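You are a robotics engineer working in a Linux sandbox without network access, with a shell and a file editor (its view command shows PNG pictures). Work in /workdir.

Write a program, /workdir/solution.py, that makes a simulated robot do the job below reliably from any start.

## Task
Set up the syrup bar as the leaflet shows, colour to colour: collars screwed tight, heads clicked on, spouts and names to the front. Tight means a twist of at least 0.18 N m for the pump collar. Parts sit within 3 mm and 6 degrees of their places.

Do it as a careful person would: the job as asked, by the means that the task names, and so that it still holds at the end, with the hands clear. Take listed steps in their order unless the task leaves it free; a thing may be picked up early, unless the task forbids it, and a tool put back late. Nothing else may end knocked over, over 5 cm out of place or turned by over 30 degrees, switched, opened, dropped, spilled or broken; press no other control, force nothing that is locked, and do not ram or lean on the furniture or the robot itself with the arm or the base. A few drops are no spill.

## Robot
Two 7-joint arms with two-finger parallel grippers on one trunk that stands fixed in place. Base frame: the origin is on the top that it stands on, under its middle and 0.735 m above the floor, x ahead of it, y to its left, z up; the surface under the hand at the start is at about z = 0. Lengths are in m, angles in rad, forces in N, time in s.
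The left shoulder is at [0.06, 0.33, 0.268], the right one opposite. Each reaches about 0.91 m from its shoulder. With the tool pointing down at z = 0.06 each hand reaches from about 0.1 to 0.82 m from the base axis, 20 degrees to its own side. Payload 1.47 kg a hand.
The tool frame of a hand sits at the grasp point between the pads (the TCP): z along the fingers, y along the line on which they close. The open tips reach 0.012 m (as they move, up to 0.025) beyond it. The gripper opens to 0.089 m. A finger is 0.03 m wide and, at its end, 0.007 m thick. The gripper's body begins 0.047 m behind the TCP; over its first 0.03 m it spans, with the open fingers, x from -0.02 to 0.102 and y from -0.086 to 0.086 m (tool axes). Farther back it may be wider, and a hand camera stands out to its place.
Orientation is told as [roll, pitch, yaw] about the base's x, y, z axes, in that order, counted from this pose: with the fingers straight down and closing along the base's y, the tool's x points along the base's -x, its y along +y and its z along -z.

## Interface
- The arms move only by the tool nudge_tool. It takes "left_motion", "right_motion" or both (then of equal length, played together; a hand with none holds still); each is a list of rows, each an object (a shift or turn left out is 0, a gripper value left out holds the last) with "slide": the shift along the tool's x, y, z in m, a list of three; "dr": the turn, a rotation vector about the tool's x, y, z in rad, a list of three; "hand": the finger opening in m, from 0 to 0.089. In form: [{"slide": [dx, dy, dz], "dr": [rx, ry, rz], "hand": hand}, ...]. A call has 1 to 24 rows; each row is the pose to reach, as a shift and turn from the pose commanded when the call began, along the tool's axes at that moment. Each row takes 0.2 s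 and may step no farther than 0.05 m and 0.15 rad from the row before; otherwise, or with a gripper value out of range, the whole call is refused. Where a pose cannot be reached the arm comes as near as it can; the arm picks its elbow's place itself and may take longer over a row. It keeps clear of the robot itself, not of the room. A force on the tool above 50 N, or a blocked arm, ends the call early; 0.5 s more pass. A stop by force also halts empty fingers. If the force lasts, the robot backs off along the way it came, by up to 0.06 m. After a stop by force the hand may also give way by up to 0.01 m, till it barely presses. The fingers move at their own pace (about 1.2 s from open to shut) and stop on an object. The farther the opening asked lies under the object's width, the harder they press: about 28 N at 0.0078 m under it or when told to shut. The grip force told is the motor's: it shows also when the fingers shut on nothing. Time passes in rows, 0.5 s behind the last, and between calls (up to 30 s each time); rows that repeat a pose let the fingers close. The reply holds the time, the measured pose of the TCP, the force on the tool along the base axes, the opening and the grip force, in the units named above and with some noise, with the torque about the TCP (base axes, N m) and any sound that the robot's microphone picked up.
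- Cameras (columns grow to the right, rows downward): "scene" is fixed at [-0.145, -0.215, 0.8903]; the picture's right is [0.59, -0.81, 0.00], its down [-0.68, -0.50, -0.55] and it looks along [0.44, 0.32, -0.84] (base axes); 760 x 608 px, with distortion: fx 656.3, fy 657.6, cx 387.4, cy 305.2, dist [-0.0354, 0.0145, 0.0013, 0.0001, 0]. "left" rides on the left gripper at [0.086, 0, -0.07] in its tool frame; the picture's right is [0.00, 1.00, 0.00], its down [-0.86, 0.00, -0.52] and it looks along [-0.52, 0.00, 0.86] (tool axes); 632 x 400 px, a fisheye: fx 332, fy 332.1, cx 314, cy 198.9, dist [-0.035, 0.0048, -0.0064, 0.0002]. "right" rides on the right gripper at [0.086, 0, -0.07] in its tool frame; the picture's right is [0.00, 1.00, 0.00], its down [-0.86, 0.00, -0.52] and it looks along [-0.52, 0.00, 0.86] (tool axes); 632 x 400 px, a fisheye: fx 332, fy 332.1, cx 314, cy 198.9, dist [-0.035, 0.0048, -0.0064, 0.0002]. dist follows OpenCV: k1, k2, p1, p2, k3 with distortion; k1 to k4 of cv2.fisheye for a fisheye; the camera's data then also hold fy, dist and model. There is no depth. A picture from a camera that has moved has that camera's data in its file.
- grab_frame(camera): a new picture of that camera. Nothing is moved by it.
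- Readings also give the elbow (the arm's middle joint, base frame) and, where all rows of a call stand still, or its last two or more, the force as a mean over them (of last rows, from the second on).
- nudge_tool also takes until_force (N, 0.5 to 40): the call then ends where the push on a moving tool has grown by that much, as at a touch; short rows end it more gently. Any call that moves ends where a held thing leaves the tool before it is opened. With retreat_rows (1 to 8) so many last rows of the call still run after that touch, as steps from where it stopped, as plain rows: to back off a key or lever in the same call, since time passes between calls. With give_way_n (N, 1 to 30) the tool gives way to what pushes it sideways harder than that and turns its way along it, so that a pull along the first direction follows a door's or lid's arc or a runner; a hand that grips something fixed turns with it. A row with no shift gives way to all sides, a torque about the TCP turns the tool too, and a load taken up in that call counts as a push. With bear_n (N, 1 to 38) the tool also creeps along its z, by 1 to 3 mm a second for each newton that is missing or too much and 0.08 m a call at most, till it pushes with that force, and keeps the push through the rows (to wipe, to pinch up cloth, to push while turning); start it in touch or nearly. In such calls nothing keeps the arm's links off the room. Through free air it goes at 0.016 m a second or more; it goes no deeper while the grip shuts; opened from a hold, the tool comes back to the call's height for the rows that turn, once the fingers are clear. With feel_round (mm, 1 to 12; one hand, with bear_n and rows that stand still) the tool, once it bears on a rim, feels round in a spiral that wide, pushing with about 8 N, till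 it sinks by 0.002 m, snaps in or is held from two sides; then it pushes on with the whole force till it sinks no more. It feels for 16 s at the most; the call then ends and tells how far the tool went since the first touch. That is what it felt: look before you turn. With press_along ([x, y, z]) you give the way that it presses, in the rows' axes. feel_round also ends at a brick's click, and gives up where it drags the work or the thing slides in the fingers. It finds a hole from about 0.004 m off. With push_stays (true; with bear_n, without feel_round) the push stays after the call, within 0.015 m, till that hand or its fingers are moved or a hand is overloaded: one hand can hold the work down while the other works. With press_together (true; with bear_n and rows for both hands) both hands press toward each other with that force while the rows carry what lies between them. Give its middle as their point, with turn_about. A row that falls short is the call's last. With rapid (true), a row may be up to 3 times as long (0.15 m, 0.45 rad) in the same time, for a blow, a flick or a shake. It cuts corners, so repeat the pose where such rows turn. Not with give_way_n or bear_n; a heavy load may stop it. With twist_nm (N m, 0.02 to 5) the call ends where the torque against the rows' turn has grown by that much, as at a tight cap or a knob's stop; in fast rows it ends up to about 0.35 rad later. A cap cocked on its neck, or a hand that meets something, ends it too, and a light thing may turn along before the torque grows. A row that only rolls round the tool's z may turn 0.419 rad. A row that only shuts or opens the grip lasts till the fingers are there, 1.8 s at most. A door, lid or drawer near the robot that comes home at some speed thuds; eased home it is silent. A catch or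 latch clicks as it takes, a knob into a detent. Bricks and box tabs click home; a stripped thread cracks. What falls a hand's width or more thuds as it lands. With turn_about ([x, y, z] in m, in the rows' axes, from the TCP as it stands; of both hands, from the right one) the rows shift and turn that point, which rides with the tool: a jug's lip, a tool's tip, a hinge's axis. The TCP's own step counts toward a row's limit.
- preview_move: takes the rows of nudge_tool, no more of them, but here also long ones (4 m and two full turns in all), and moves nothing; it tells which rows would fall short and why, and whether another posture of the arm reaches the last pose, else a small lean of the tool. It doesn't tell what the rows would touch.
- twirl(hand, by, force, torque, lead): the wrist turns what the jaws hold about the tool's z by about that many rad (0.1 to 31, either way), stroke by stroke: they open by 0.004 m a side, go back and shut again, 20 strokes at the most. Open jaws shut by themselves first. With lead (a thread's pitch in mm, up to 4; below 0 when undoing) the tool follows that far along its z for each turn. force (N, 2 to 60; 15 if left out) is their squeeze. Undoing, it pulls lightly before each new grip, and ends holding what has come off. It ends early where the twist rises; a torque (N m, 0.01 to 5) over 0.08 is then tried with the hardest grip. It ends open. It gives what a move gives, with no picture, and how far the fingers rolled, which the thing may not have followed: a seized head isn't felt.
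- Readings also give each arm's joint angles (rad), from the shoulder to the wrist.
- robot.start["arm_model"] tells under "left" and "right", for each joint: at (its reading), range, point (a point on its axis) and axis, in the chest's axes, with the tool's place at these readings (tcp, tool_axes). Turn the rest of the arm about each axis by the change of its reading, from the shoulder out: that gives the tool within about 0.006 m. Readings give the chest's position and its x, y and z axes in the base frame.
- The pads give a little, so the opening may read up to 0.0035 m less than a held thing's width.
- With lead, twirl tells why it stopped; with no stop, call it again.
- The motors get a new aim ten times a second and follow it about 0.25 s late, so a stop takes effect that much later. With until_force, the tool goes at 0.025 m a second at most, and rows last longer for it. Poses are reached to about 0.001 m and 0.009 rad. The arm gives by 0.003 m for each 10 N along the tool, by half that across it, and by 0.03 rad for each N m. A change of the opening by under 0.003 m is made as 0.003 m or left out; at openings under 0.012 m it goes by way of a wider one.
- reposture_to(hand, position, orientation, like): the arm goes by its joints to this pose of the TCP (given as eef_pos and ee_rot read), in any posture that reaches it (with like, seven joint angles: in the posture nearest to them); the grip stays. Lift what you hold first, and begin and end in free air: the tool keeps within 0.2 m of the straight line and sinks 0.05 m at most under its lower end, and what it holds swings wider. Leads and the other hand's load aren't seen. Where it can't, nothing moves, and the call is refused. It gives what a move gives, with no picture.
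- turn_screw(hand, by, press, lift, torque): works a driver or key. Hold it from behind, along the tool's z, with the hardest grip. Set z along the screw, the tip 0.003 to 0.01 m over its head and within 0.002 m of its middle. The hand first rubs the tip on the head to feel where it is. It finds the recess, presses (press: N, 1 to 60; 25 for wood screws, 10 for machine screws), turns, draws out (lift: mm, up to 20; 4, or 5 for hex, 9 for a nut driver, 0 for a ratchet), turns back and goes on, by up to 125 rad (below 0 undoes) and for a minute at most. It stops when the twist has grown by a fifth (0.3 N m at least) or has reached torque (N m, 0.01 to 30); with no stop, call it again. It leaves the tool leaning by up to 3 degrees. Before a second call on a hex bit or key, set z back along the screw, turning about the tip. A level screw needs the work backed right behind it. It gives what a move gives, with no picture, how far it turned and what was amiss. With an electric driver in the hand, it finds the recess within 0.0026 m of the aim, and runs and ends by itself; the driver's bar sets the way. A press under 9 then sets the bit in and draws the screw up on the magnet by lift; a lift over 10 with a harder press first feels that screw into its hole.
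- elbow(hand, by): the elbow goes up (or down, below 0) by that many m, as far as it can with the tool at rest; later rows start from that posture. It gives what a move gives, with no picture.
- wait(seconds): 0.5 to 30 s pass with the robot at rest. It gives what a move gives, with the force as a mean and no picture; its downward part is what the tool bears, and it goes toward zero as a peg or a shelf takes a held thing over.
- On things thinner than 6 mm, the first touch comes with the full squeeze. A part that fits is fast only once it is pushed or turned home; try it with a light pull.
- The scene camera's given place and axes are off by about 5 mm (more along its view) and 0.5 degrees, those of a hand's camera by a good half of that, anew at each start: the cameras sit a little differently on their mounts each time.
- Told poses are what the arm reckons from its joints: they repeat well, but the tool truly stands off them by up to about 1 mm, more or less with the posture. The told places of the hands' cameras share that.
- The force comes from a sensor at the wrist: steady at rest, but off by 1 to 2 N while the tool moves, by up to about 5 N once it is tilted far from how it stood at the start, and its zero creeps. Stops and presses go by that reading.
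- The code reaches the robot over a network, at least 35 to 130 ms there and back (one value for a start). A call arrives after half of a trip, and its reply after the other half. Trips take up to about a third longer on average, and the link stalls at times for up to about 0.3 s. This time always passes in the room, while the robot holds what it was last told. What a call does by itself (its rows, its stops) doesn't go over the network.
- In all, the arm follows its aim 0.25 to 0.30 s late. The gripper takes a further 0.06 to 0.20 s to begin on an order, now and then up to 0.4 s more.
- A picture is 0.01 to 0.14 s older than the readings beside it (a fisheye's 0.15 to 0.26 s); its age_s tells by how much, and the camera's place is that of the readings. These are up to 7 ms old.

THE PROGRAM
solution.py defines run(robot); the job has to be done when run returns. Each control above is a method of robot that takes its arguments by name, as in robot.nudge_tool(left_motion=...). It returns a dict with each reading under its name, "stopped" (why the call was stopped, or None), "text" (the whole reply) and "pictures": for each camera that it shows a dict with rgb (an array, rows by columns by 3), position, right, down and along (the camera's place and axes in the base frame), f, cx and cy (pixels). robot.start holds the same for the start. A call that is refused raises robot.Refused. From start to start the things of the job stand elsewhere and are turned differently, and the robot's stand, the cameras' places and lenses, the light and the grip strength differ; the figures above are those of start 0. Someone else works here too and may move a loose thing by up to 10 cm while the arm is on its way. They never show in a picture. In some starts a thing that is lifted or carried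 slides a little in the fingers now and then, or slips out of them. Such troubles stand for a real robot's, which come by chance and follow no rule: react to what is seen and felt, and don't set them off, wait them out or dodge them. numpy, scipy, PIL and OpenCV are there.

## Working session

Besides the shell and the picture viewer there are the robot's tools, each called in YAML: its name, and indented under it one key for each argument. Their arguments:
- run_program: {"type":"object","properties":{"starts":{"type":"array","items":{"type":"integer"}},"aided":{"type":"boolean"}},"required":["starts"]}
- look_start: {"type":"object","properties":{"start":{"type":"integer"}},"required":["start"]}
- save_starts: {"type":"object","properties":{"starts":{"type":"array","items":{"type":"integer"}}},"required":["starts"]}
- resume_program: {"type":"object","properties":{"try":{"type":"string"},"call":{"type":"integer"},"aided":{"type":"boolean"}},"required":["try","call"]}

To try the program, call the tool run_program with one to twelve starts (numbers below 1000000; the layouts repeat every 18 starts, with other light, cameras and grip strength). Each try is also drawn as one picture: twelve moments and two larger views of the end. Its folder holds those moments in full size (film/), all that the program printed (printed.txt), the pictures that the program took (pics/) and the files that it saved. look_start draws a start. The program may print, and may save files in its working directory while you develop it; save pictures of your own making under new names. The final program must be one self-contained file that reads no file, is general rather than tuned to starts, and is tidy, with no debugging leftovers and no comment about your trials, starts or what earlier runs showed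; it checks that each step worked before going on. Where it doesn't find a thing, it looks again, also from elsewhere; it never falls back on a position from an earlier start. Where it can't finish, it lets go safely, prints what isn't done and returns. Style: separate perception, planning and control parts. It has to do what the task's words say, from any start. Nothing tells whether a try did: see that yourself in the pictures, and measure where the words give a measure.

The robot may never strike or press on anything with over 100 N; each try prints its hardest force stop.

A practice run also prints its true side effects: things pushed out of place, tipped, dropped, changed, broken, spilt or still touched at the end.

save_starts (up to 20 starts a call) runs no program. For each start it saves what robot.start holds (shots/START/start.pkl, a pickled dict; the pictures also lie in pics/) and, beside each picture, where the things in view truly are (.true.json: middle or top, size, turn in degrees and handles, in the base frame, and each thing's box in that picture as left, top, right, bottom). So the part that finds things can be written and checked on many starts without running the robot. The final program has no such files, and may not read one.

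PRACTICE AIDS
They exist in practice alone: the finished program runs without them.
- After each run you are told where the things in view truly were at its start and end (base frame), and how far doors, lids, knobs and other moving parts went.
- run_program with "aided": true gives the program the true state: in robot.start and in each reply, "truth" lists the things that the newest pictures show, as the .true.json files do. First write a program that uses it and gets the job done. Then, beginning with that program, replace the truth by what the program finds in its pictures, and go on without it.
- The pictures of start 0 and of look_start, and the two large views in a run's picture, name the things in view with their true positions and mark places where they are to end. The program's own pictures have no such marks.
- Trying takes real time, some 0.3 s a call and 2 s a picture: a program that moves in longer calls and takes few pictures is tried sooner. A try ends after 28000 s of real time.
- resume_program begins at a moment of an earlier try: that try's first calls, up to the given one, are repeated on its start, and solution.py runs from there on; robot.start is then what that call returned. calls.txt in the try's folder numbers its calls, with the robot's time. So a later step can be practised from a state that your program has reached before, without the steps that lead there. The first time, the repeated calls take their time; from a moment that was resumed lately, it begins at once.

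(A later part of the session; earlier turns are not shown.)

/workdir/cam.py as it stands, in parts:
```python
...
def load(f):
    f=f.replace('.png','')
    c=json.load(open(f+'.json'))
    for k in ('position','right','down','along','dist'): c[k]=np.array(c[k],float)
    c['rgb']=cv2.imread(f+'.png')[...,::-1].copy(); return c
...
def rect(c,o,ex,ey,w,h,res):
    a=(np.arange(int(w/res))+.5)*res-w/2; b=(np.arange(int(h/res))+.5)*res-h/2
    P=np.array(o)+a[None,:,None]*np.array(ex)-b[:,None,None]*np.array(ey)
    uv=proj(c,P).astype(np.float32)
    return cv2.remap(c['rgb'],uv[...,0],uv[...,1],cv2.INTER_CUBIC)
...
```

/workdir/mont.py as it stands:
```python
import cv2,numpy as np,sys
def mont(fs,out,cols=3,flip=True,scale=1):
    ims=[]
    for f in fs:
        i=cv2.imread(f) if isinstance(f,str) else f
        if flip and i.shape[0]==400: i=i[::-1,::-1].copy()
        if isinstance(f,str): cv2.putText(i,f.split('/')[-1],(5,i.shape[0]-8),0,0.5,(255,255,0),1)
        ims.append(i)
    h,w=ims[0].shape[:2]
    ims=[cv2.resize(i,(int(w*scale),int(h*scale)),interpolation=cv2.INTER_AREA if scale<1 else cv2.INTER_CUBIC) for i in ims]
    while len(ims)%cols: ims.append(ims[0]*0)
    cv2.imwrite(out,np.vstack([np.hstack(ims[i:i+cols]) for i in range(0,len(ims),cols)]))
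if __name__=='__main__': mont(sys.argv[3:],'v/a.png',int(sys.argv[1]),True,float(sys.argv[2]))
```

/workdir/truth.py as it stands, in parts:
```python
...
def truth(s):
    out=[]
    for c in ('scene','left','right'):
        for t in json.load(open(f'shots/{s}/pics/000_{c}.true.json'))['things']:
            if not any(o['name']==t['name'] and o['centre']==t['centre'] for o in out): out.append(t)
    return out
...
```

View /workdir/v/a.png

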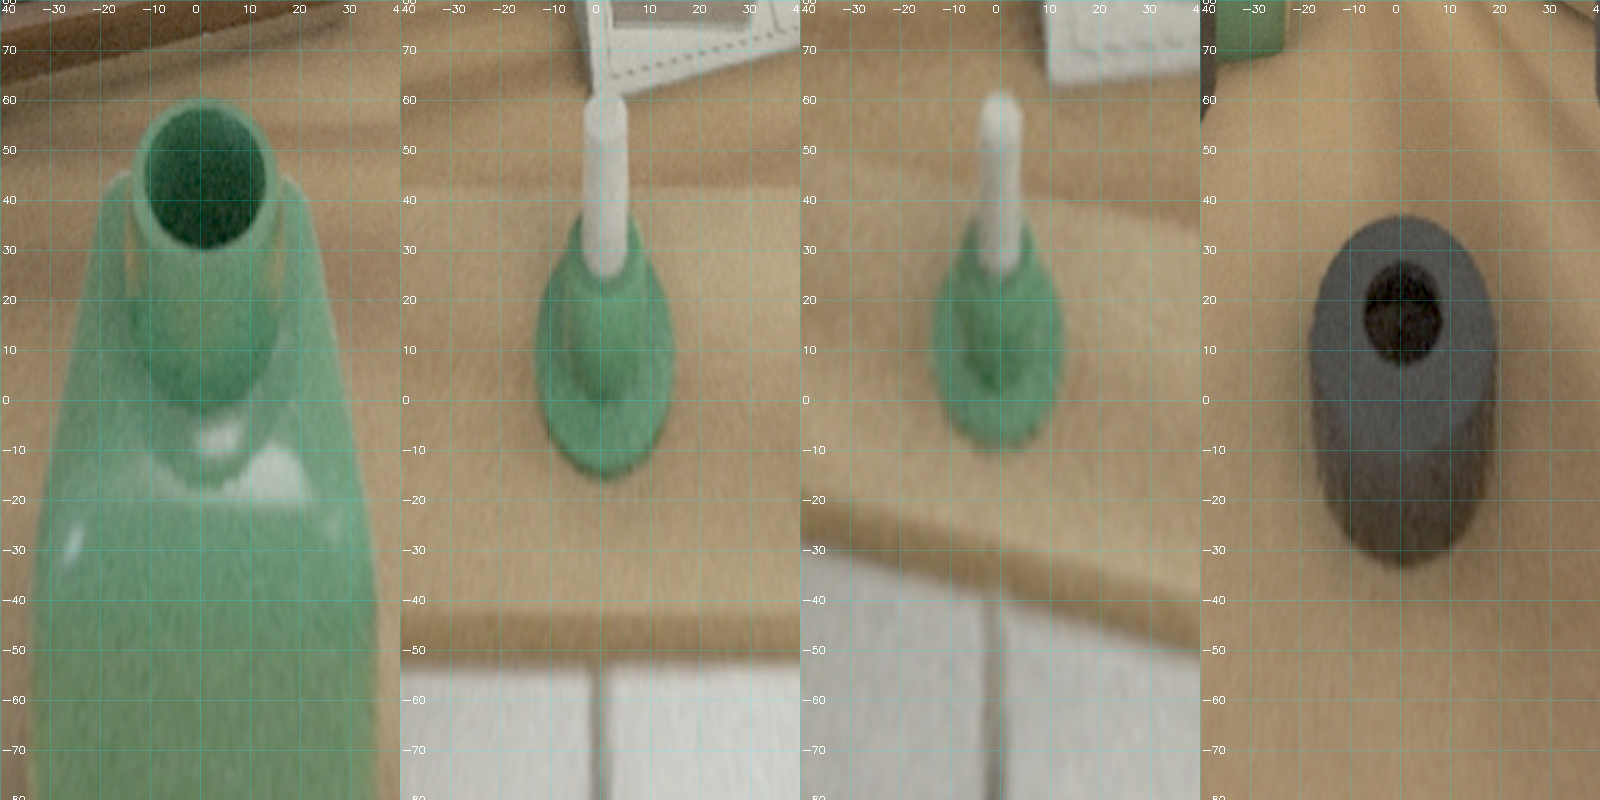

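```bash
cd /workdir; python3 -c "
from mont import *
import glob
mont(sorted(glob.glob('runs/004_start3/pics/*left.png'))[1:],'v/b.png',4,True,0.7)"
```

```text
(no output)
```

View /workdir/v/b.png

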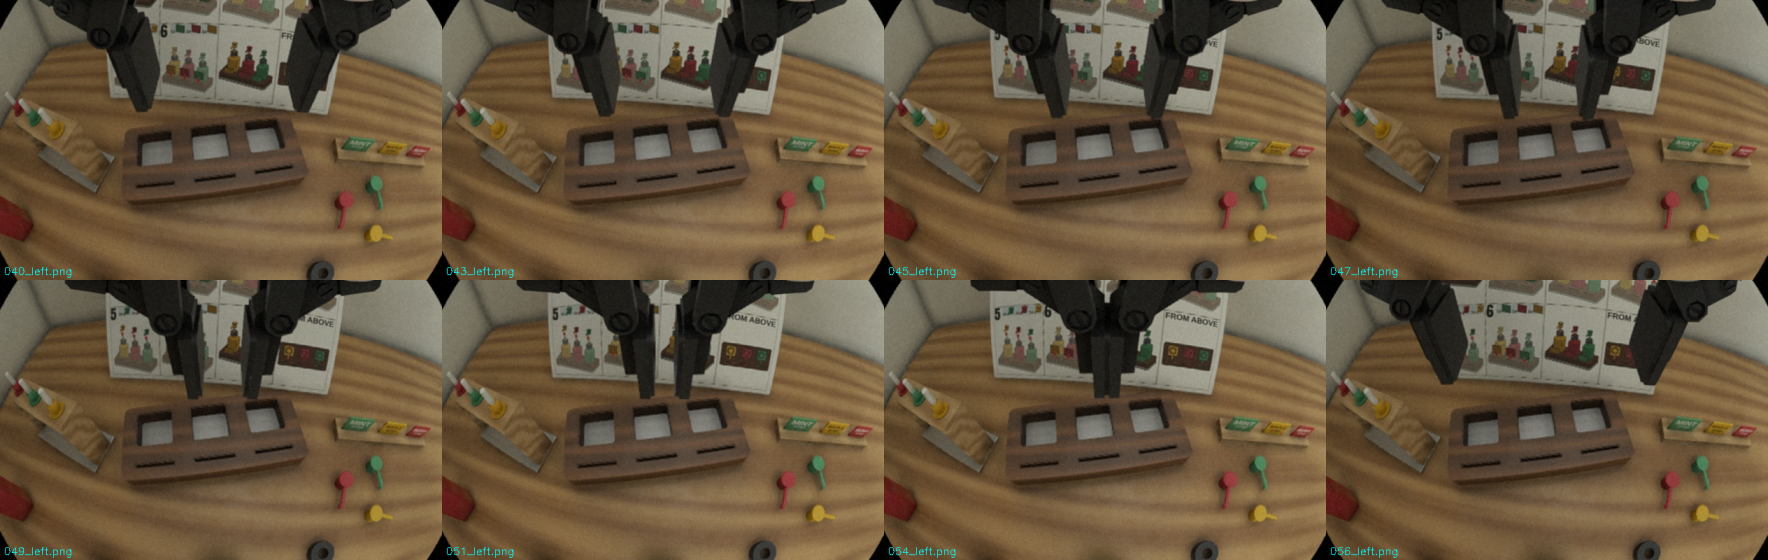

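```bash
cd /workdir; cat > base.py <<'E'
import numpy as np, cv2, pickle, time
from scipy.spatial.transform import Rotation as Rot
R0=np.diag([-1.,1.,-1.])
def Rof(rpy): return Rot.from_euler('xyz',rpy).as_matrix()@R0
def rpy_of(R): return Rot.from_matrix(R@R0).as_euler('xyz')
def wrap(a,p=2*np.pi): return (a+p/2)%p-p/2
class Bot:
    def __init__(s,robot):
        s.r=robot; s.last=robot.start; s.cmd={}; s.n={}; s.truth={}
        s.upd(robot.start)
        for h in('left','right'): s.sync(h)
    def upd(s,r):
        ts=r.get('truth') or []
        if any(t['name']=='pump collar' for t in ts): s.collars=[t for t in ts if t['name']=='pump collar']
        for t in ts: s.truth[t['name']]=t
    def sync(s,h): s.cmd[h]=s.pose(h); s.n[h]=1
    def pose(s,h): return np.array(s.last[h+'_eef_pos'],float),Rof(s.last[h+'_ee_rot'])
    def call(s,name,**k):
        r=getattr(s.r,name)(**k)
        if 'left_eef_pos' in r: s.last=r
        s.upd(r)
        return r
    def extra(s):
        return {k:v for k,v in s.last.items() if not(k.startswith(('left_','right_','chest')) or k in('text','truth','pictures','time','stopped') or 'joints allow' in k) or 'mean' in k}
    def show(s,h,tag=''):
        l=s.last
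        print(tag,'t',l['time'],'p',l[h+'_eef_pos'],'r',l[h+'_ee_rot'],'F',l[h+'_wrist_force'],'T',l[h+'_ft_torque'],'gap',l[h+'_finger_gap'],l[h+'_grip_force'],'stop',l['stopped'],s.extra())
    def move(s,h,p=None,R=None,gap=None,step=0.04,rstep=0.14,hold=0,**k):
        p0,Ra=s.cmd[h]
        p=p0 if p is None else np.array(p,float)
        R=Ra if R is None else (Rof(R) if np.ndim(R)==1 else R)
        d=Ra.T@(p-p0); w=Rot.from_matrix(Ra.T@R).as_rotvec()
        n=int(max(1,np.ceil(np.linalg.norm(d)/step),np.ceil(np.linalg.norm(w)/rstep)))
        m=min(n,24-hold)
        rows=[dict(slide=(d*i/n).tolist(),dr=(w*i/n).tolist()) for i in range(1,m+1)]
        if gap is not None:
            for r in rows: r['hand']=gap
        rows+= [rows[-1]]*hold
        r=s.call('nudge_tool',**{h+'_motion':rows},**k)
        pc,Rc=p0+Ra@d*m/n,Ra@Rot.from_rotvec(w*m/n).as_matrix()
        q,Q=s.pose(h); e=Rot.from_matrix(Q@Rc.T).as_rotvec()
        if r['stopped'] or 'bear_n' in k or 'give_way_n' in k or np.linalg.norm(q-pc)>.004 or np.linalg.norm(e)>.03:
            if not r['stopped'] and not k: s.show(h,'SHORT')
            s.sync(h); return r
        if np.linalg.norm(r[h+'_wrist_force'])<4:
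            s.n[h]+=1; g=1/s.n[h]; pc=pc+g*(q-pc); Rc=Rot.from_rotvec(g*e).as_matrix()@Rc
        s.cmd[h]=pc,Rc
        if m<n: return s.move(h,p,R,gap,step,rstep,hold,**k)
        return r
    def dz(s,h,d,**k): return s.move(h,s.cmd[h][0]+[0,0,d],**k)
    def toz(s,h,z,**k): return s.move(h,[*s.cmd[h][0][:2],z],**k)
    def grip(s,h,gap):
        return s.call('nudge_tool',**{h+'_motion':[dict(hand=gap)]})
    def pic(s,c):
        r=s.call('grab_frame',camera=c); return r['pictures'][c]
    def T(s,n):
        t=s.truth[n]; return np.array(t['centre']),np.radians(t['yaw'])
    def spot(s,i,y=0.017):
        c,a=s.T('syrup caddy'); x=(i-1)*.08
        return c[:2]+x*np.array([np.cos(a),np.sin(a)])+y*np.array([-np.sin(a),np.cos(a)])
COL=['yellow','red','green']
E
cat > t4.py <<'E'
def run(robot):
    b=Bot(robot); h='left'
    b.move('right',[0.3,-0.35,0.33],[0,0,0])
    cy=b.T('syrup caddy')[1]
    for i,c in enumerate(COL):
        p,a=b.T(c+' syrup bottle'); y=wrap(a+0.6,np.pi/2)-0.6
        b.toz(h,.28); b.move(h,[*p[:2],.25],[0,0,y],gap=.08); b.toz(h,.095,step=.02); b.grip(h,0.0); b.show(h,'grip')
        b.toz(h,.27); b.call('wait',seconds=.5); b.show(h,'lift'); b.pic(h)
        b.move(h,[*b.spot(i),.27],[0,0,wrap(cy+1,np.pi)-1]); b.toz(h,.15); b.show(h,'hover'); b.pic(h)
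        b.toz(h,.09,step=.01,until_force=6); b.show(h,'down')
        b.grip(h,.065); b.toz(h,.2); b.pic(h); print(b.truth[c+' syrup bottle'])
    for i,c in enumerate(COL):
        p,a=b.T(c+' syrup pump'); y=wrap(a+1,np.pi)-1
        b.toz(h,.3); b.move(h,[*p[:2],.3],[0,0,y],gap=.035); b.toz(h,.2); b.pic(h); b.toz(h,.150,step=.01,until_force=8); b.show(h,'at'); b.grip(h,0.0); b.show(h,'grip')
        b.toz(h,.34,step=.02); b.call('wait',seconds=.5); b.show(h,'lift'); b.pic(h); b.pic('scene'); print(b.truth[c+' syrup pump'])
        q=b.T(c+' syrup bottle')[0]
        b.move(h,[*q[:2],.34],[0,0,wrap(cy+1,np.pi)-1]); b.toz(h,.285); b.show(h,'hover'); b.pic(h)
        b.toz(h,.14,step=.01,until_force=5); b.show(h,'down')
        b.grip(h,.035); b.toz(h,.23); b.pic(h); print(b.truth[c+' syrup pump'])
    b.toz(h,.33);b.move(h,[.25,.45,.33],[0,0,0]); b.pic('scene')
E
cat base.py t4.py > solution.py
```

```text
(no output)
```

run_program:
  starts: [3]
  aided: true

```text
start 3: the program ran to its end; ended at 101 s after 97 calls; force stops 0; side effects: none; picture: runs/005_start3/film.png
truly, at the start (base frame, m): syrup caddy middle [0.417, 0.164, 0.02], turned -82.0 degrees; yellow syrup bottle middle [0.196, 0.308, 0.061], turned -9.0 degrees; yellow syrup pump middle [0.401, 0.359, 0.088], turned -110.0 degrees; yellow name card middle [0.423, -0.155, 0.028], turned -96.0 degrees; red syrup bottle middle [0.278, 0.513, 0.061], turned -34.0 degrees; red syrup pump middle [0.444, 0.476, 0.088], turned -110.0 degrees; red name card middle [0.415, -0.234, 0.028], turned -96.0 degrees; green syrup bottle middle [0.211, 0.151, 0.061], turned 81.0 degrees; green syrup pump middle [0.423, 0.418, 0.088], turned -110.0 degrees; green name card middle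 [0.432, -0.075, 0.028], turned -96.0 degrees; pump collar middle [0.243, 0.016, 0.009], turned -16.0 degrees; yellow pump head middle [0.28, -0.096, 0.012], turned -21.0 degrees; pump collar middle [0.17, -0.027, 0.009], turned 99.0 degrees; red pump head middle [0.331, -0.029, 0.012], turned -108.0 degrees; pump collar middle [0.16, -0.149, 0.009], turned -104.0 degrees; green pump head middle [0.351, -0.103, 0.012], turned -82.0 degrees
truly, at the end (base frame, m): syrup caddy middle [0.417, 0.164, 0.02], turned -82.0 degrees; yellow syrup bottle middle [0.196, 0.308, 0.061], turned -9.0 degrees; yellow syrup pump middle [0.404, 0.358, 0.088], turned -108.0 degrees; yellow name card middle [0.423, -0.155, 0.028], turned -96.0 degrees; red syrup bottle middle [0.211, 0.558, 0.025], turned 147.0 degrees; red syrup pump middle [0.443, 0.475, 0.088], turned -111.0 degrees; red name card middle [0.415, -0.234, 0.028], turned -96.0 degrees; green syrup bottle middle [0.458, 0.078, 0.088], turned 10.0 degrees; green syrup pump middle [0.423, 0.417, 0.088], turned -111.0 degrees; green name card middle [0.432, -0.075, 0.028], turned -96.0 degrees; pump collar middle [0.243, 0.016, 0.009], turned -16.0 degrees; yellow pump head middle [0.28, -0.096, 0.012], turned -21.0 degrees; pump collar middle [0.17, -0.027, 0.009], turned 99.0 degrees; red pump head middle [0.331, -0.029, 0.012], turned -108.0 degrees; pump collar middle [0.16, -0.149, 0.009], turned -104.0 degrees; green pump head middle [0.351, -0.103, 0.012], turned -82.0 degrees
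.9 stop None {'left_mean force': [-0.11, -0.11, -0.17], 'right_mean force': [-0.08, -0.03, 0.02], 'hardest press of base, trunk or arm so far': '49 N', 'stops so far': 2}
lift t 91.2 p [0.2441, 0.4985, 0.3405] r [0.001, -0.004, -1.508] F [0.0, -0.1, -0.1] T [-0.01, -0.01, -0.01] gap 0.0 22.1 stop None {'left_mean force': [-0.05, -0.09, -0.2], 'right_mean force': [-0.09, -0.03, 0.04], 'hardest press of base, trunk or arm so far': '49 N', 'stops so far': 2}
{'name': 'green syrup pump', 'centre': [0.423, 0.417, 0.088], 'size': [0.026, 0.026, 0.152], 'yaw': -111.0, 'tilt': 0, 'foot_top_z': [0.012, 0.164]}
SHORT t 93.3 p [0.3566, 0.2764, 0.3396] r [0.002, 0.003, -1.473] F [-0.2, 0.0, -0.2] T [0.0, -0.05, 0.0] gap 0.0 22.6 stop None {'left hand out of reach, approached as far as the arm can': "row 7 (row 7: the arm would meet the robot's body; short by 0.027 m and 0.0 rad)", 'hardest press of base, trunk or arm so far': '49 N', 'stops so far': 2}
SHORT t 94.2 p [0.3564, 0.2769, 0.3366] r [0.002, 0.002, -1.473] F [-0.1, -0.2, -0.1] T [0.01, -0.02, 0.0] gap 0.0 22.7 stop None {'left hand out of reach, approached as far as the arm can': "row 1 (row 1: the arm would meet the robot's body; short by 0.024 m and 0.0 rad)", 'hardest press of base, trunk or arm so far': '49 N', 'stops so far': 2}
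hover t 94.2 p [0.3564, 0.2769, 0.3366] r [0.002, 0.002, -1.473] F [-0.1, -0.2, -0.1] T [0.01, -0.02, 0.0] gap 0.0 22.7 stop None {'left hand out of reach, approached as far as the arm can': "row 1 (row 1: the arm would meet the robot's body; short by 0.024 m and 0.0 rad)", 'hardest press of base, trunk or arm so far': '49 N', 'stops so far': 2}
down t 95.0 p [0.3564, 0.2769, 0.3366] r [0.002, 0.002, -1.473] F [0.0, -0.2, -0.2] T [0.01, -0.02, 0.01] gap 0.0 22.6 stop None {'left hand out of reach, approached as far as the arm can': "row 1 (row 1: the arm would meet the robot's body; short by 0.01 m and 0.0 rad)", 'hardest press of base, trunk or arm so far': '49 N', 'stops so far': 2}
SHORT t 97.2 p [0.3558, 0.2766, 0.3335] r [-0.002, -0.002, -1.473] F [-2.2, -4.0, 1.7] T [-0.03, -0.01, -0.06] gap 0.0355 0.1 stop None {'left hand out of reach, approached as far as the arm can': "row 1 (row 1: the arm would meet the robot's body; short by 0.033 m and 0.0 rad)", 'hardest press of base, trunk or arm so far': '49 N', 'stops so far': 2}
{'name': 'green syrup pump', 'centre': [0.423, 0.417, 0.088], 'size': [0.026, 0.026, 0.152], 'yaw': -111.0, 'tilt': 0, 'foot_top_z': [0.012, 0.164]}
```

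```bash
cd /workdir; cat runs/005*/printed.txt | cut -c1-330; tail -1 runs/005*/calls.txt; python3 mont.py 5 0.6 $(ls runs/005*/pics/*left.png | tail -n +2)
```

```text
SHORT t 5.6 p [0.2028, 0.3025, 0.2507] r [0.002, -0.004, -0.152] F [0.2, 0.0, -0.1] T [0.0, 0.02, 0.0] gap 0.08 0.0 stop None {'left hand out of reach, approached as far as the arm can': "row 9 (row 9: the arm would meet the robot's body; short by 0.009 m and 0.0 rad)"}
SHORT t 6.4 p [0.2031, 0.3023, 0.2511] r [0.002, -0.004, -0.152] F [0.1, 0.1, -0.2] T [-0.02, 0.0, 0.0] gap 0.08 0.0 stop None {'left hand out of reach, approached as far as the arm can': "row 1 (row 1: the arm would meet the robot's body; short by 0.02 m and 0.0 rad)"}
grip t 8.4 p [0.2031, 0.3023, 0.251] r [0.002, -0.002, -0.15] F [0.1, -0.1, -0.2] T [0.0, 0.0, 0.0] gap 0.0 22.2 stop None {'left_mean force': [0.12, 0.04, -0.14], 'right_mean force': [-0.14, 0.06, 0.12]}
lift t 10.2 p [0.2031, 0.3025, 0.2697] r [0.002, -0.002, -0.15] F [0.1, 0.0, -0.1] T [0.0, 0.01, -0.01] gap 0.0 22.6 stop None {'left_mean force': [-0.03, -0.04, -0.09], 'right_mean force': [-0.14, 0.06, 0.14]}
SHORT t 13.8 p [0.4188, 0.2459, 0.2679] r [-0.004, 0.002, -1.407] F [0.0, 0.0, 0.0] T [-0.01, -0.01, 0.0] gap 0.0 22.3 stop None {'left hand out of reach, approached as far as the arm can': "row 1 (row 1: the arm would meet the robot's body; short by 0.039 m and 0.0 rad)", 'the left forearm leant on something, up to 7 N': ''}
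hover t 13.8 p [0.4188, 0.2459, 0.2679] r [-0.004, 0.002, -1.407] F [0.0, 0.0, 0.0] T [-0.01, -0.01, 0.0] gap 0.0 22.3 stop None {'left hand out of reach, approached as far as the arm can': "row 1 (row 1: the arm would meet the robot's body; short by 0.039 m and 0.0 rad)", 'the left forearm leant on something, up to 7 N': ''}
down t 14.7 p [0.4188, 0.2459, 0.2679] r [-0.005, 0.0, -1.407] F [-0.3, 0.2, -0.1] T [-0.05, -0.05, 0.0] gap 0.0 22.2 stop None {'left hand out of reach, approached as far as the arm can': "row 1 (row 1: the arm would meet the robot's body; short by 0.01 m and 0.0 rad)", 'the left forearm leant on something, up to 5 N': ''}
SHORT t 17.3 p [0.4188, 0.2459, 0.2678] r [-0.005, 0.0, -1.407] F [0.0, 0.0, -0.3] T [-0.03, -0.02, 0.0] gap 0.0648 0.0 stop None {'left hand out of reach, approached as far as the arm can': "row 1 (row 1: the arm would meet the robot's body; short by 0.034 m and 0.0 rad)"}
{'name': 'yellow syrup bottle', 'centre': [0.196, 0.308, 0.061], 'size': [0.05, 0.05, 0.122], 'yaw': -9.0, 'tilt': 0, 'foot_top_z': [0.0, 0.122]}
grip t 24.1 p [0.3513, 0.3737, 0.2692] r [0.047, -0.003, -1.023] F [-0.1, -0.1, 0.0] T [0.01, -0.03, 0.01] gap 0.0 20.9 stop None {'left_mean force': [-0.08, -0.05, -0.14], 'right_mean force': [-0.07, 0.09, 0.11], 'hardest press of base, trunk or arm so far': '49 N', 'stops so far': 2}
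lift t 26.0 p [0.3513, 0.3737, 0.2703] r [0.047, -0.003, -1.023] F [-0.1, -0.1, 0.0] T [0.01, -0.02, 0.01] gap 0.0 21.2 stop None {'left_mean force': [0.0, -0.01, -0.07], 'right_mean force': [-0.06, 0.08, 0.11], 'hardest press of base, trunk or arm so far': '49 N', 'stops so far': 2}
SHORT t 28.7 p [0.434, 0.1662, 0.2559] r [-0.002, -0.002, -1.431] F [-0.3, -0.4, 0.1] T [0.04, -0.07, 0.01] gap 0.0 21.2 stop None {'left hand out of reach, approached as far as the arm can': "row 1 (row 1: the arm would meet the robot's body; short by 0.016 m and 0.0 rad)", 'hardest press of base, trunk or arm so far': '49 N', 
hover t 28.7 p [0.434, 0.1662, 0.2559] r [-0.002, -0.002, -1.431] F [-0.3, -0.4, 0.1] T [0.04, -0.07, 0.01] gap 0.0 21.2 stop None {'left hand out of reach, approached as far as the arm can': "row 1 (row 1: the arm would meet the robot's body; short by 0.016 m and 0.0 rad)", 'hardest press of base, trunk or arm so far': '49 N', 
down t 29.9 p [0.4319, 0.166, 0.2464] r [-0.002, 0.0, -1.425] F [0.0, 0.0, 0.0] T [0.01, -0.01, 0.0] gap 0.0 20.9 stop None {'left hand out of reach, approached as far as the arm can': 'row 2 (row 2: joint 2, 7 at its end (1 is at the shoulder); short by 0.01 m and 0.0 rad)', 'hardest press of base, trunk or arm so far': '49 N',
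SHORT t 32.5 p [0.4309, 0.1663, 0.2393] r [-0.002, 0.0, -1.425] F [-0.1, -0.2, 0.0] T [0.02, -0.03, 0.0] gap 0.0643 0.0 stop None {'left hand out of reach, approached as far as the arm can': 'row 1 (row 1: joint 2, 7 at its end (1 is at the shoulder); short by 0.016 m and 0.0 rad)', 'hardest press of base, trunk or arm so far': 
{'name': 'red syrup bottle', 'centre': [0.211, 0.558, 0.025], 'size': [0.05, 0.05, 0.122], 'yaw': 147.0, 'tilt': 90, 'foot_top_z': [0.0, 0.05]}
grip t 40.4 p [0.2112, 0.1505, 0.0955] r [-0.002, 0.001, -0.154] F [-0.3, 0.3, -0.2] T [-0.03, -0.04, 0.0] gap 0.0496 27.3 stop None {'left_mean force': [-0.08, 0.18, 0.07], 'right_mean force': [0.11, 0.04, 0.09], 'hardest press of base, trunk or arm so far': '49 N', 'stops so far': 2}
lift t 43.0 p [0.2111, 0.1508, 0.2705] r [-0.002, 0.001, -0.154] F [-0.1, 0.2, -1.8] T [-0.03, -0.03, -0.02] gap 0.0496 27.6 stop None {'left_mean force': [0.04, -0.04, -1.83], 'right_mean force': [0.07, 0.04, 0.11], 'hardest press of base, trunk or arm so far': '49 N', 'stops so far': 2}
SHORT t 46.7 p [0.4447, 0.0869, 0.2341] r [-0.003, -0.002, -1.43] F [-0.2, -0.1, -2.0] T [0.01, -0.05, 0.01] gap 0.0496 27.5 stop None {'left hand out of reach, approached as far as the arm can': 'row 2 (row 2: joint 7 at its end (1 is at the shoulder); short by 0.024 m and 0.0 rad)', 'hardest press of base, trunk or arm so far'
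hover t 46.7 p [0.4447, 0.0869, 0.2341] r [-0.003, -0.002, -1.43] F [-0.2, -0.1, -2.0] T [0.01, -0.05, 0.01] gap 0.0496 27.5 stop None {'left hand out of reach, approached as far as the arm can': 'row 2 (row 2: joint 7 at its end (1 is at the shoulder); short by 0.024 m and 0.0 rad)', 'hardest press of base, trunk or arm so far'
down t 47.9 p [0.4446, 0.0877, 0.2226] r [-0.008, 0.005, -1.426] F [0.0, 0.0, -1.7] T [-0.01, -0.01, 0.0] gap 0.0496 27.3 stop None {'left hand out of reach, approached as far as the arm can': 'row 2 (row 2: joint 7 at its end (1 is at the shoulder); short by 0.008 m and 0.0 rad)', 'hardest press of base, trunk or arm so far': '
SHORT t 49.9 p [0.4445, 0.0889, 0.2155] r [-0.007, 0.005, -1.426] F [0.1, -0.2, 0.0] T [0.01, 0.0, 0.0] gap 0.0653 0.0 stop None {'left hand out of reach, approached as far as the arm can': 'row 1 (row 1: joint 7 at its end (1 is at the shoulder); short by 0.015 m and 0.0 rad)', 'the left forearm leant on something, up to 10 N':
{'name': 'green syrup bottle', 'centre': [0.458, 0.078, 0.088], 'size': [0.05, 0.05, 0.122], 'yaw': 10.0, 'tilt': 16, 'foot_top_z': [0.02, 0.157]}
SHORT t 52.5 p [0.4391, 0.1177, 0.2975] r [-0.021, 0.005, -1.464] F [-0.1, 0.0, -0.1] T [0.0, -0.02, 0.0] gap 0.0352 0.0 stop None {'left hand out of reach, approached as far as the arm can': 'row 1 (row 1: joint 7 at its end (1 is at the shoulder); short by 0.009 m and 0.017 rad)', 'hardest press of base, trunk or arm so far': 
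SHORT t 53.4 p [0.4391, 0.1178, 0.2802] r [-0.024, 0.01, -1.464] F [-0.2, -0.4, 0.0] T [0.06, -0.04, 0.01] gap 0.0352 0.0 stop None {'left hand out of reach, approached as far as the arm can': 'row 1 (row 1: joint 7 at its end (1 is at the shoulder); short by 0.015 m and 0.0 rad)', 'hardest press of base, trunk or arm so far': '
at t 54.6 p [0.4383, 0.119, 0.2688] r [-0.024, 0.012, -1.456] F [-0.1, -0.3, 0.0] T [0.04, -0.02, 0.0] gap 0.0352 0.1 stop None {'left hand out of reach, approached as far as the arm can': 'row 2 (row 2: joint 7 at its end (1 is at the shoulder); short by 0.008 m and 0.0 rad)', 'hardest press of base, trunk or arm so far': '49 N
grip t 56.0 p [0.4383, 0.119, 0.2687] r [-0.024, 0.012, -1.456] F [-0.2, -0.1, -0.1] T [0.01, -0.03, 0.01] gap 0.0 21.5 stop None {'left_mean force': [-0.09, -0.12, -0.07], 'right_mean force': [0.04, 0.0, 0.2], 'hardest press of base, trunk or arm so far': '49 N', 'stops so far': 2}
lift t 58.5 p [0.4387, 0.119, 0.3406] r [-0.025, 0.012, -1.456] F [-0.2, -0.2, -0.2] T [0.03, -0.04, 0.0] gap 0.0 22.5 stop None {'left_mean force': [-0.08, -0.17, -0.22], 'right_mean force': [0.05, 0.01, 0.18], 'hardest press of base, trunk or arm so far': '49 N', 'stops so far': 2}
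{'name': 'yellow syrup pump', 'centre': [0.404, 0.358, 0.088], 'size': [0.026, 0.026, 0.152], 'yaw': -108.0, 'tilt': 0, 'foot_top_z': [0.012, 0.164]}
hover t 61.8 p [0.1968, 0.3087, 0.2855] r [-0.002, 0.002, -1.437] F [-0.1, -0.1, -0.1] T [0.01, -0.03, 0.0] gap 0.0 21.7 stop None {'hardest press of base, trunk or arm so far': '49 N', 'stops so far': 2}
down t 66.1 p [0.1963, 0.3081, 0.1974] r [-0.002, 0.002, -1.437] F [-0.2, -0.1, 0.1] T [0.0, -0.03, 0.0] gap 0.0 22.7 stop None {'left hand out of reach, approached as far as the arm can': 'row 10 (row 10: joint 2, 7 at its end (1 is at the shoulder); short by 0.009 m and 0.0 rad)', 'hardest press of base, trunk or arm so far': 
SHORT t 68.3 p [0.1962, 0.3079, 0.2146] r [0.0, 0.002, -1.437] F [0.0, 0.1, -0.1] T [-0.03, -0.02, 0.0] gap 0.0348 0.0 stop None {'left hand out of reach, approached as far as the arm can': "row 1 (row 1: the arm would meet the robot's body; short by 0.016 m and 0.0 rad)", 'hardest press of base, trunk or arm so far': '49 N', 's
{'name': 'yellow syrup pump', 'centre': [0.404, 0.358, 0.088], 'size': [0.026, 0.026, 0.152], 'yaw': -108.0, 'tilt': 0, 'foot_top_z': [0.012, 0.164]}
SHORT t 71.9 p [0.3096, 0.3847, 0.299] r [-0.007, 0.002, -1.663] F [-0.2, -0.2, -0.2] T [0.03, -0.05, 0.0] gap 0.0348 0.1 stop None {'left hand out of reach, approached as far as the arm can': "row 4 (row 4: the arm would meet the robot's body; short by 0.012 m and 0.017 rad)", 'hardest press of base, trunk or arm so far': '49 N
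SHORT t 72.7 p [0.3093, 0.3846, 0.2909] r [-0.007, 0.004, -1.663] F [-0.2, -0.1, -0.2] T [0.0, -0.04, 0.0] gap 0.0348 0.1 stop None {'left hand out of reach, approached as far as the arm can': "row 1 (row 1: the arm would meet the robot's body; short by 0.025 m and 0.0 rad)", 'hardest press of base, trunk or arm so far': '49 N',
at t 73.5 p [0.3094, 0.3847, 0.291] r [-0.007, 0.004, -1.663] F [-0.1, 0.0, -0.2] T [-0.01, -0.02, 0.0] gap 0.0348 0.1 stop None {'left hand out of reach, approached as far as the arm can': 'row 1 (row 1: joint 2 at its end (1 is at the shoulder); short by 0.009 m and 0.0 rad)', 'hardest press of base, trunk or arm so far': '49 
grip t 74.9 p [0.3094, 0.3847, 0.291] r [-0.007, 0.004, -1.663] F [-0.1, 0.0, -0.2] T [-0.02, -0.01, 0.0] gap 0.0 22.3 stop None {'left_mean force': [-0.15, -0.06, -0.1], 'right_mean force': [0.02, -0.04, 0.22], 'hardest press of base, trunk or arm so far': '49 N', 'stops so far': 2}
lift t 77.2 p [0.3093, 0.3849, 0.3399] r [-0.007, 0.004, -1.663] F [0.0, -0.1, -0.4] T [0.01, -0.02, 0.0] gap 0.0 22.5 stop None {'left_mean force': [-0.08, -0.15, -0.24], 'right_mean force': [0.01, -0.06, 0.21], 'hardest press of base, trunk or arm so far': '49 N', 'stops so far': 2}
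{'name': 'red syrup pump', 'centre': [0.443, 0.475, 0.088], 'size': [0.026, 0.026, 0.152], 'yaw': -111.0, 'tilt': 0, 'foot_top_z': [0.012, 0.164]}
SHORT t 79.5 p [0.2449, 0.4979, 0.3393] r [0.001, -0.002, -1.508] F [-0.2, -0.2, -0.1] T [0.02, -0.04, 0.0] gap 0.0 22.9 stop None {'left hand out of reach, approached as far as the arm can': "row 4 (row 4: the arm would meet the robot's body; short by 0.029 m and 0.035 rad)", 'hardest press of base, trunk or arm so far': '49 N'
SHORT t 81.1 p [0.2441, 0.4983, 0.3291] r [0.001, -0.004, -1.508] F [0.0, -0.2, -0.2] T [0.02, -0.01, 0.0] gap 0.0 22.7 stop None {'left hand out of reach, approached as far as the arm can': "row 1 (row 1: the arm would meet the robot's body; short by 0.017 m and 0.0 rad)", 'hardest press of base, trunk or arm so far': '49 N', '
hover t 81.1 p [0.2441, 0.4983, 0.3291] r [0.001, -0.004, -1.508] F [0.0, -0.2, -0.2] T [0.02, -0.01, 0.0] gap 0.0 22.7 stop None {'left hand out of reach, approached as far as the arm can': "row 1 (row 1: the arm would meet the robot's body; short by 0.017 m and 0.0 rad)", 'hardest press of base, trunk or arm so far': '49 N', '
down t 82.0 p [0.2441, 0.4982, 0.3291] r [0.001, -0.004, -1.508] F [0.1, -0.2, -0.2] T [0.03, 0.01, 0.0] gap 0.0 22.7 stop None {'left hand out of reach, approached as far as the arm can': "row 1 (row 1: the arm would meet the robot's body; short by 0.01 m and 0.0 rad)", 'hardest press of base, trunk or arm so far': '49 N', 'sto
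SHORT t 84.6 p [0.2441, 0.4983, 0.329] r [0.001, -0.004, -1.508] F [-0.1, -0.1, -0.2] T [0.01, -0.01, 0.0] gap 0.0348 0.0 stop None {'left hand out of reach, approached as far as the arm can': "row 1 (row 1: the arm would meet the robot's body; short by 0.033 m and 0.0 rad)", 'hardest press of base, trunk or arm so far': '49 N',
{'name': 'red syrup pump', 'centre': [0.443, 0.475, 0.088], 'size': [0.026, 0.026, 0.152], 'yaw': -111.0, 'tilt': 0, 'foot_top_z': [0.012, 0.164]}
SHORT t 85.5 p [0.2441, 0.4983, 0.329] r [0.001, -0.004, -1.508] F [-0.2, -0.2, -0.2] T [0.02, -0.03, 0.0] gap 0.0348 0.0 stop None {'left hand out of reach, approached as far as the arm can': "row 1 (row 1: the arm would meet the robot's body; short by 0.029 m and 0.0 rad)", 'hardest press of base, trunk or arm so far': '49 N',
SHORT t 86.3 p [0.2441, 0.4983, 0.329] r [0.001, -0.004, -1.508] F [-0.2, -0.1, -0.1] T [0.01, -0.04, -0.01] gap 0.0348 0.0 stop None {'left hand out of reach, approached as far as the arm can': "row 1 (row 1: the arm would meet the robot's body; short by 0.04 m and 0.087 rad)", 'hardest press of base, trunk or arm so far': '49 
SHORT t 87.1 p [0.2441, 0.4983, 0.329] r [0.001, -0.004, -1.508] F [-0.2, -0.1, -0.1] T [0.01, -0.03, 0.0] gap 0.0348 0.1 stop None {'left hand out of reach, approached as far as the arm can': "row 1 (row 1: the arm would meet the robot's body; short by 0.032 m and 0.0 rad)", 'hardest press of base, trunk or arm so far': '49 N',
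at t 87.9 p [0.2441, 0.4983, 0.329] r [0.001, -0.004, -1.508] F [-0.2, -0.1, -0.2] T [0.01, -0.03, 0.0] gap 0.0348 0.1 stop None {'left hand out of reach, approached as far as the arm can': "row 1 (row 1: the arm would meet the robot's body; short by 0.01 m and 0.0 rad)", 'hardest press of base, trunk or arm so far': '49 N', 'st
grip t 89.3 p [0.2441, 0.4983, 0.329] r [0.001, -0.004, -1.508] F [-0.2, -0.1, -0.2] T [0.01, -0.04, 0.0] gap 0.0 22.9 stop None {'left_mean force': [-0.11, -0.11, -0.17], 'right_mean force': [-0.08, -0.03, 0.02], 'hardest press of base, trunk or arm so far': '49 N', 'stops so far': 2}
lift t 91.2 p [0.2441, 0.4985, 0.3405] r [0.001, -0.004, -1.508] F [0.0, -0.1, -0.1] T [-0.01, -0.01, -0.01] gap 0.0 22.1 stop None {'left_mean force': [-0.05, -0.09, -0.2], 'right_mean force': [-0.09, -0.03, 0.04], 'hardest press of base, trunk or arm so far': '49 N', 'stops so far': 2}
{'name': 'green syrup pump', 'centre': [0.423, 0.417, 0.088], 'size': [0.026, 0.026, 0.152], 'yaw': -111.0, 'tilt': 0, 'foot_top_z': [0.012, 0.164]}
SHORT t 93.3 p [0.3566, 0.2764, 0.3396] r [0.002, 0.003, -1.473] F [-0.2, 0.0, -0.2] T [0.0, -0.05, 0.0] gap 0.0 22.6 stop None {'left hand out of reach, approached as far as the arm can': "row 7 (row 7: the arm would meet the robot's body; short by 0.027 m and 0.0 rad)", 'hardest press of base, trunk or arm so far': '49 N', 'st
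SHORT t 94.2 p [0.3564, 0.2769, 0.3366] r [0.002, 0.002, -1.473] F [-0.1, -0.2, -0.1] T [0.01, -0.02, 0.0] gap 0.0 22.7 stop None {'left hand out of reach, approached as far as the arm can': "row 1 (row 1: the arm would meet the robot's body; short by 0.024 m and 0.0 rad)", 'hardest press of base, trunk or arm so far': '49 N', '
hover t 94.2 p [0.3564, 0.2769, 0.3366] r [0.002, 0.002, -1.473] F [-0.1, -0.2, -0.1] T [0.01, -0.02, 0.0] gap 0.0 22.7 stop None {'left hand out of reach, approached as far as the arm can': "row 1 (row 1: the arm would meet the robot's body; short by 0.024 m and 0.0 rad)", 'hardest press of base, trunk or arm so far': '49 N', '
down t 95.0 p [0.3564, 0.2769, 0.3366] r [0.002, 0.002, -1.473] F [0.0, -0.2, -0.2] T [0.01, -0.02, 0.01] gap 0.0 22.6 stop None {'left hand out of reach, approached as far as the arm can': "row 1 (row 1: the arm would meet the robot's body; short by 0.01 m and 0.0 rad)", 'hardest press of base, trunk or arm so far': '49 N', 'st
SHORT t 97.2 p [0.3558, 0.2766, 0.3335] r [-0.002, -0.002, -1.473] F [-2.2, -4.0, 1.7] T [-0.03, -0.01, -0.06] gap 0.0355 0.1 stop None {'left hand out of reach, approached as far as the arm can': "row 1 (row 1: the arm would meet the robot's body; short by 0.033 m and 0.0 rad)", 'hardest press of base, trunk or arm so far': '49
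{'name': 'green syrup pump', 'centre': [0.423, 0.417, 0.088], 'size': [0.026, 0.026, 0.152], 'yaw': -111.0, 'tilt': 0, 'foot_top_z': [0.012, 0.164]}
97 100.9 s grab_frame
```

View /workdir/runs/005_start3/film.png

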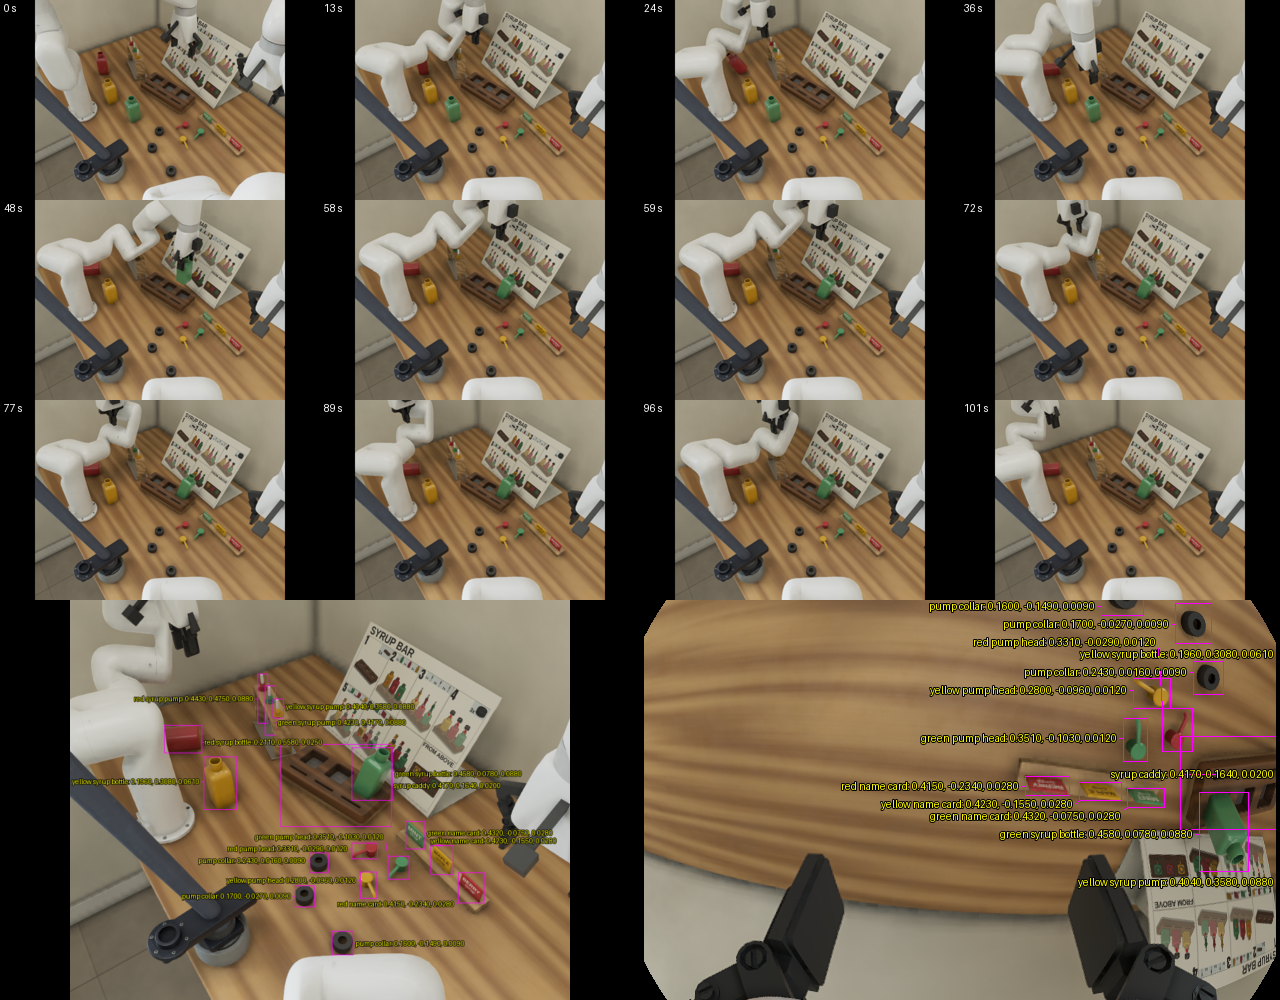

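```bash
cd /workdir; python3 -c "
from cam import *
from mont import mont
o=[]
for s in range(18):
    c=load(f'shots/{s}/pics/000_scene')
    im=rect(c,[.35,.2,0],[0,-1,0],[1,0,0],1.4,1.1,.003)[...,::-1].copy()
    for v in np.arange(-.5,.91,.1):
        x=int((.9-v)/.003); cv2.line(im,(x,0),(x,400),(255,255,0) if abs(v-.7)<.01 else (90,90,0),1)
    for v in np.arange(-.2,.91,.1):
        y=int((.9-v)/.003); cv2.line(im,(0,y),(500,y),(255,255,0) if abs(v-.7)<.01 else (90,90,0),1)
    cv2.putText(im,str(s),(400,40),0,1,(0,0,255),2)
    o.append(im); print(s,c['position'],c['f'],c['rgb'].shape)
mont(o,'v/a.png',4,False)
"
```

```text
0 [-0.145  -0.215   0.8903] 656.3 (608, 760, 3)
1 [-0.1609 -0.1257  1.446 ] 789.7 (608, 760, 3)
2 [-0.1213 -0.4104  0.8945] 716.4 (608, 760, 3)
3 [-0.1267 -0.4385  0.793 ] 713.1 (608, 760, 3)
4 [-0.2248 -0.3421  0.7269] 777.5 (608, 760, 3)
5 [-0.0839 -0.4052  0.9188] 743.2 (608, 760, 3)
6 [-0.1836 -0.3232  0.8192] 789.7 (608, 760, 3)
7 [-0.0945 -0.2635  0.8835] 697.7 (608, 760, 3)
8 [0.0013 0.1714 1.0653] 789.7 (608, 760, 3)
9 [-0.1318 -0.4378  0.8419] 728.5 (608, 760, 3)
10 [-0.197  -0.3188  0.8219] 789.7 (608, 760, 3)
11 [0.0339 0.1397 1.0898] 669.9 (608, 760, 3)
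12 [-0.2225 -0.4725  0.8331] 742.8 (608, 760, 3)
13 [-0.0163 -0.4124  0.8875] 687.5 (608, 760, 3)
14 [-0.1557 -0.4517  0.7828] 785.7 (608, 760, 3)
15 [-0.0162  0.2009  1.1165] 641.6 (608, 760, 3)
16 [-0.1378 -0.2372  0.9118] 712.9 (608, 760, 3)
17 [-0.197  -0.3745  0.7596] 783.1 (608, 760, 3)
```

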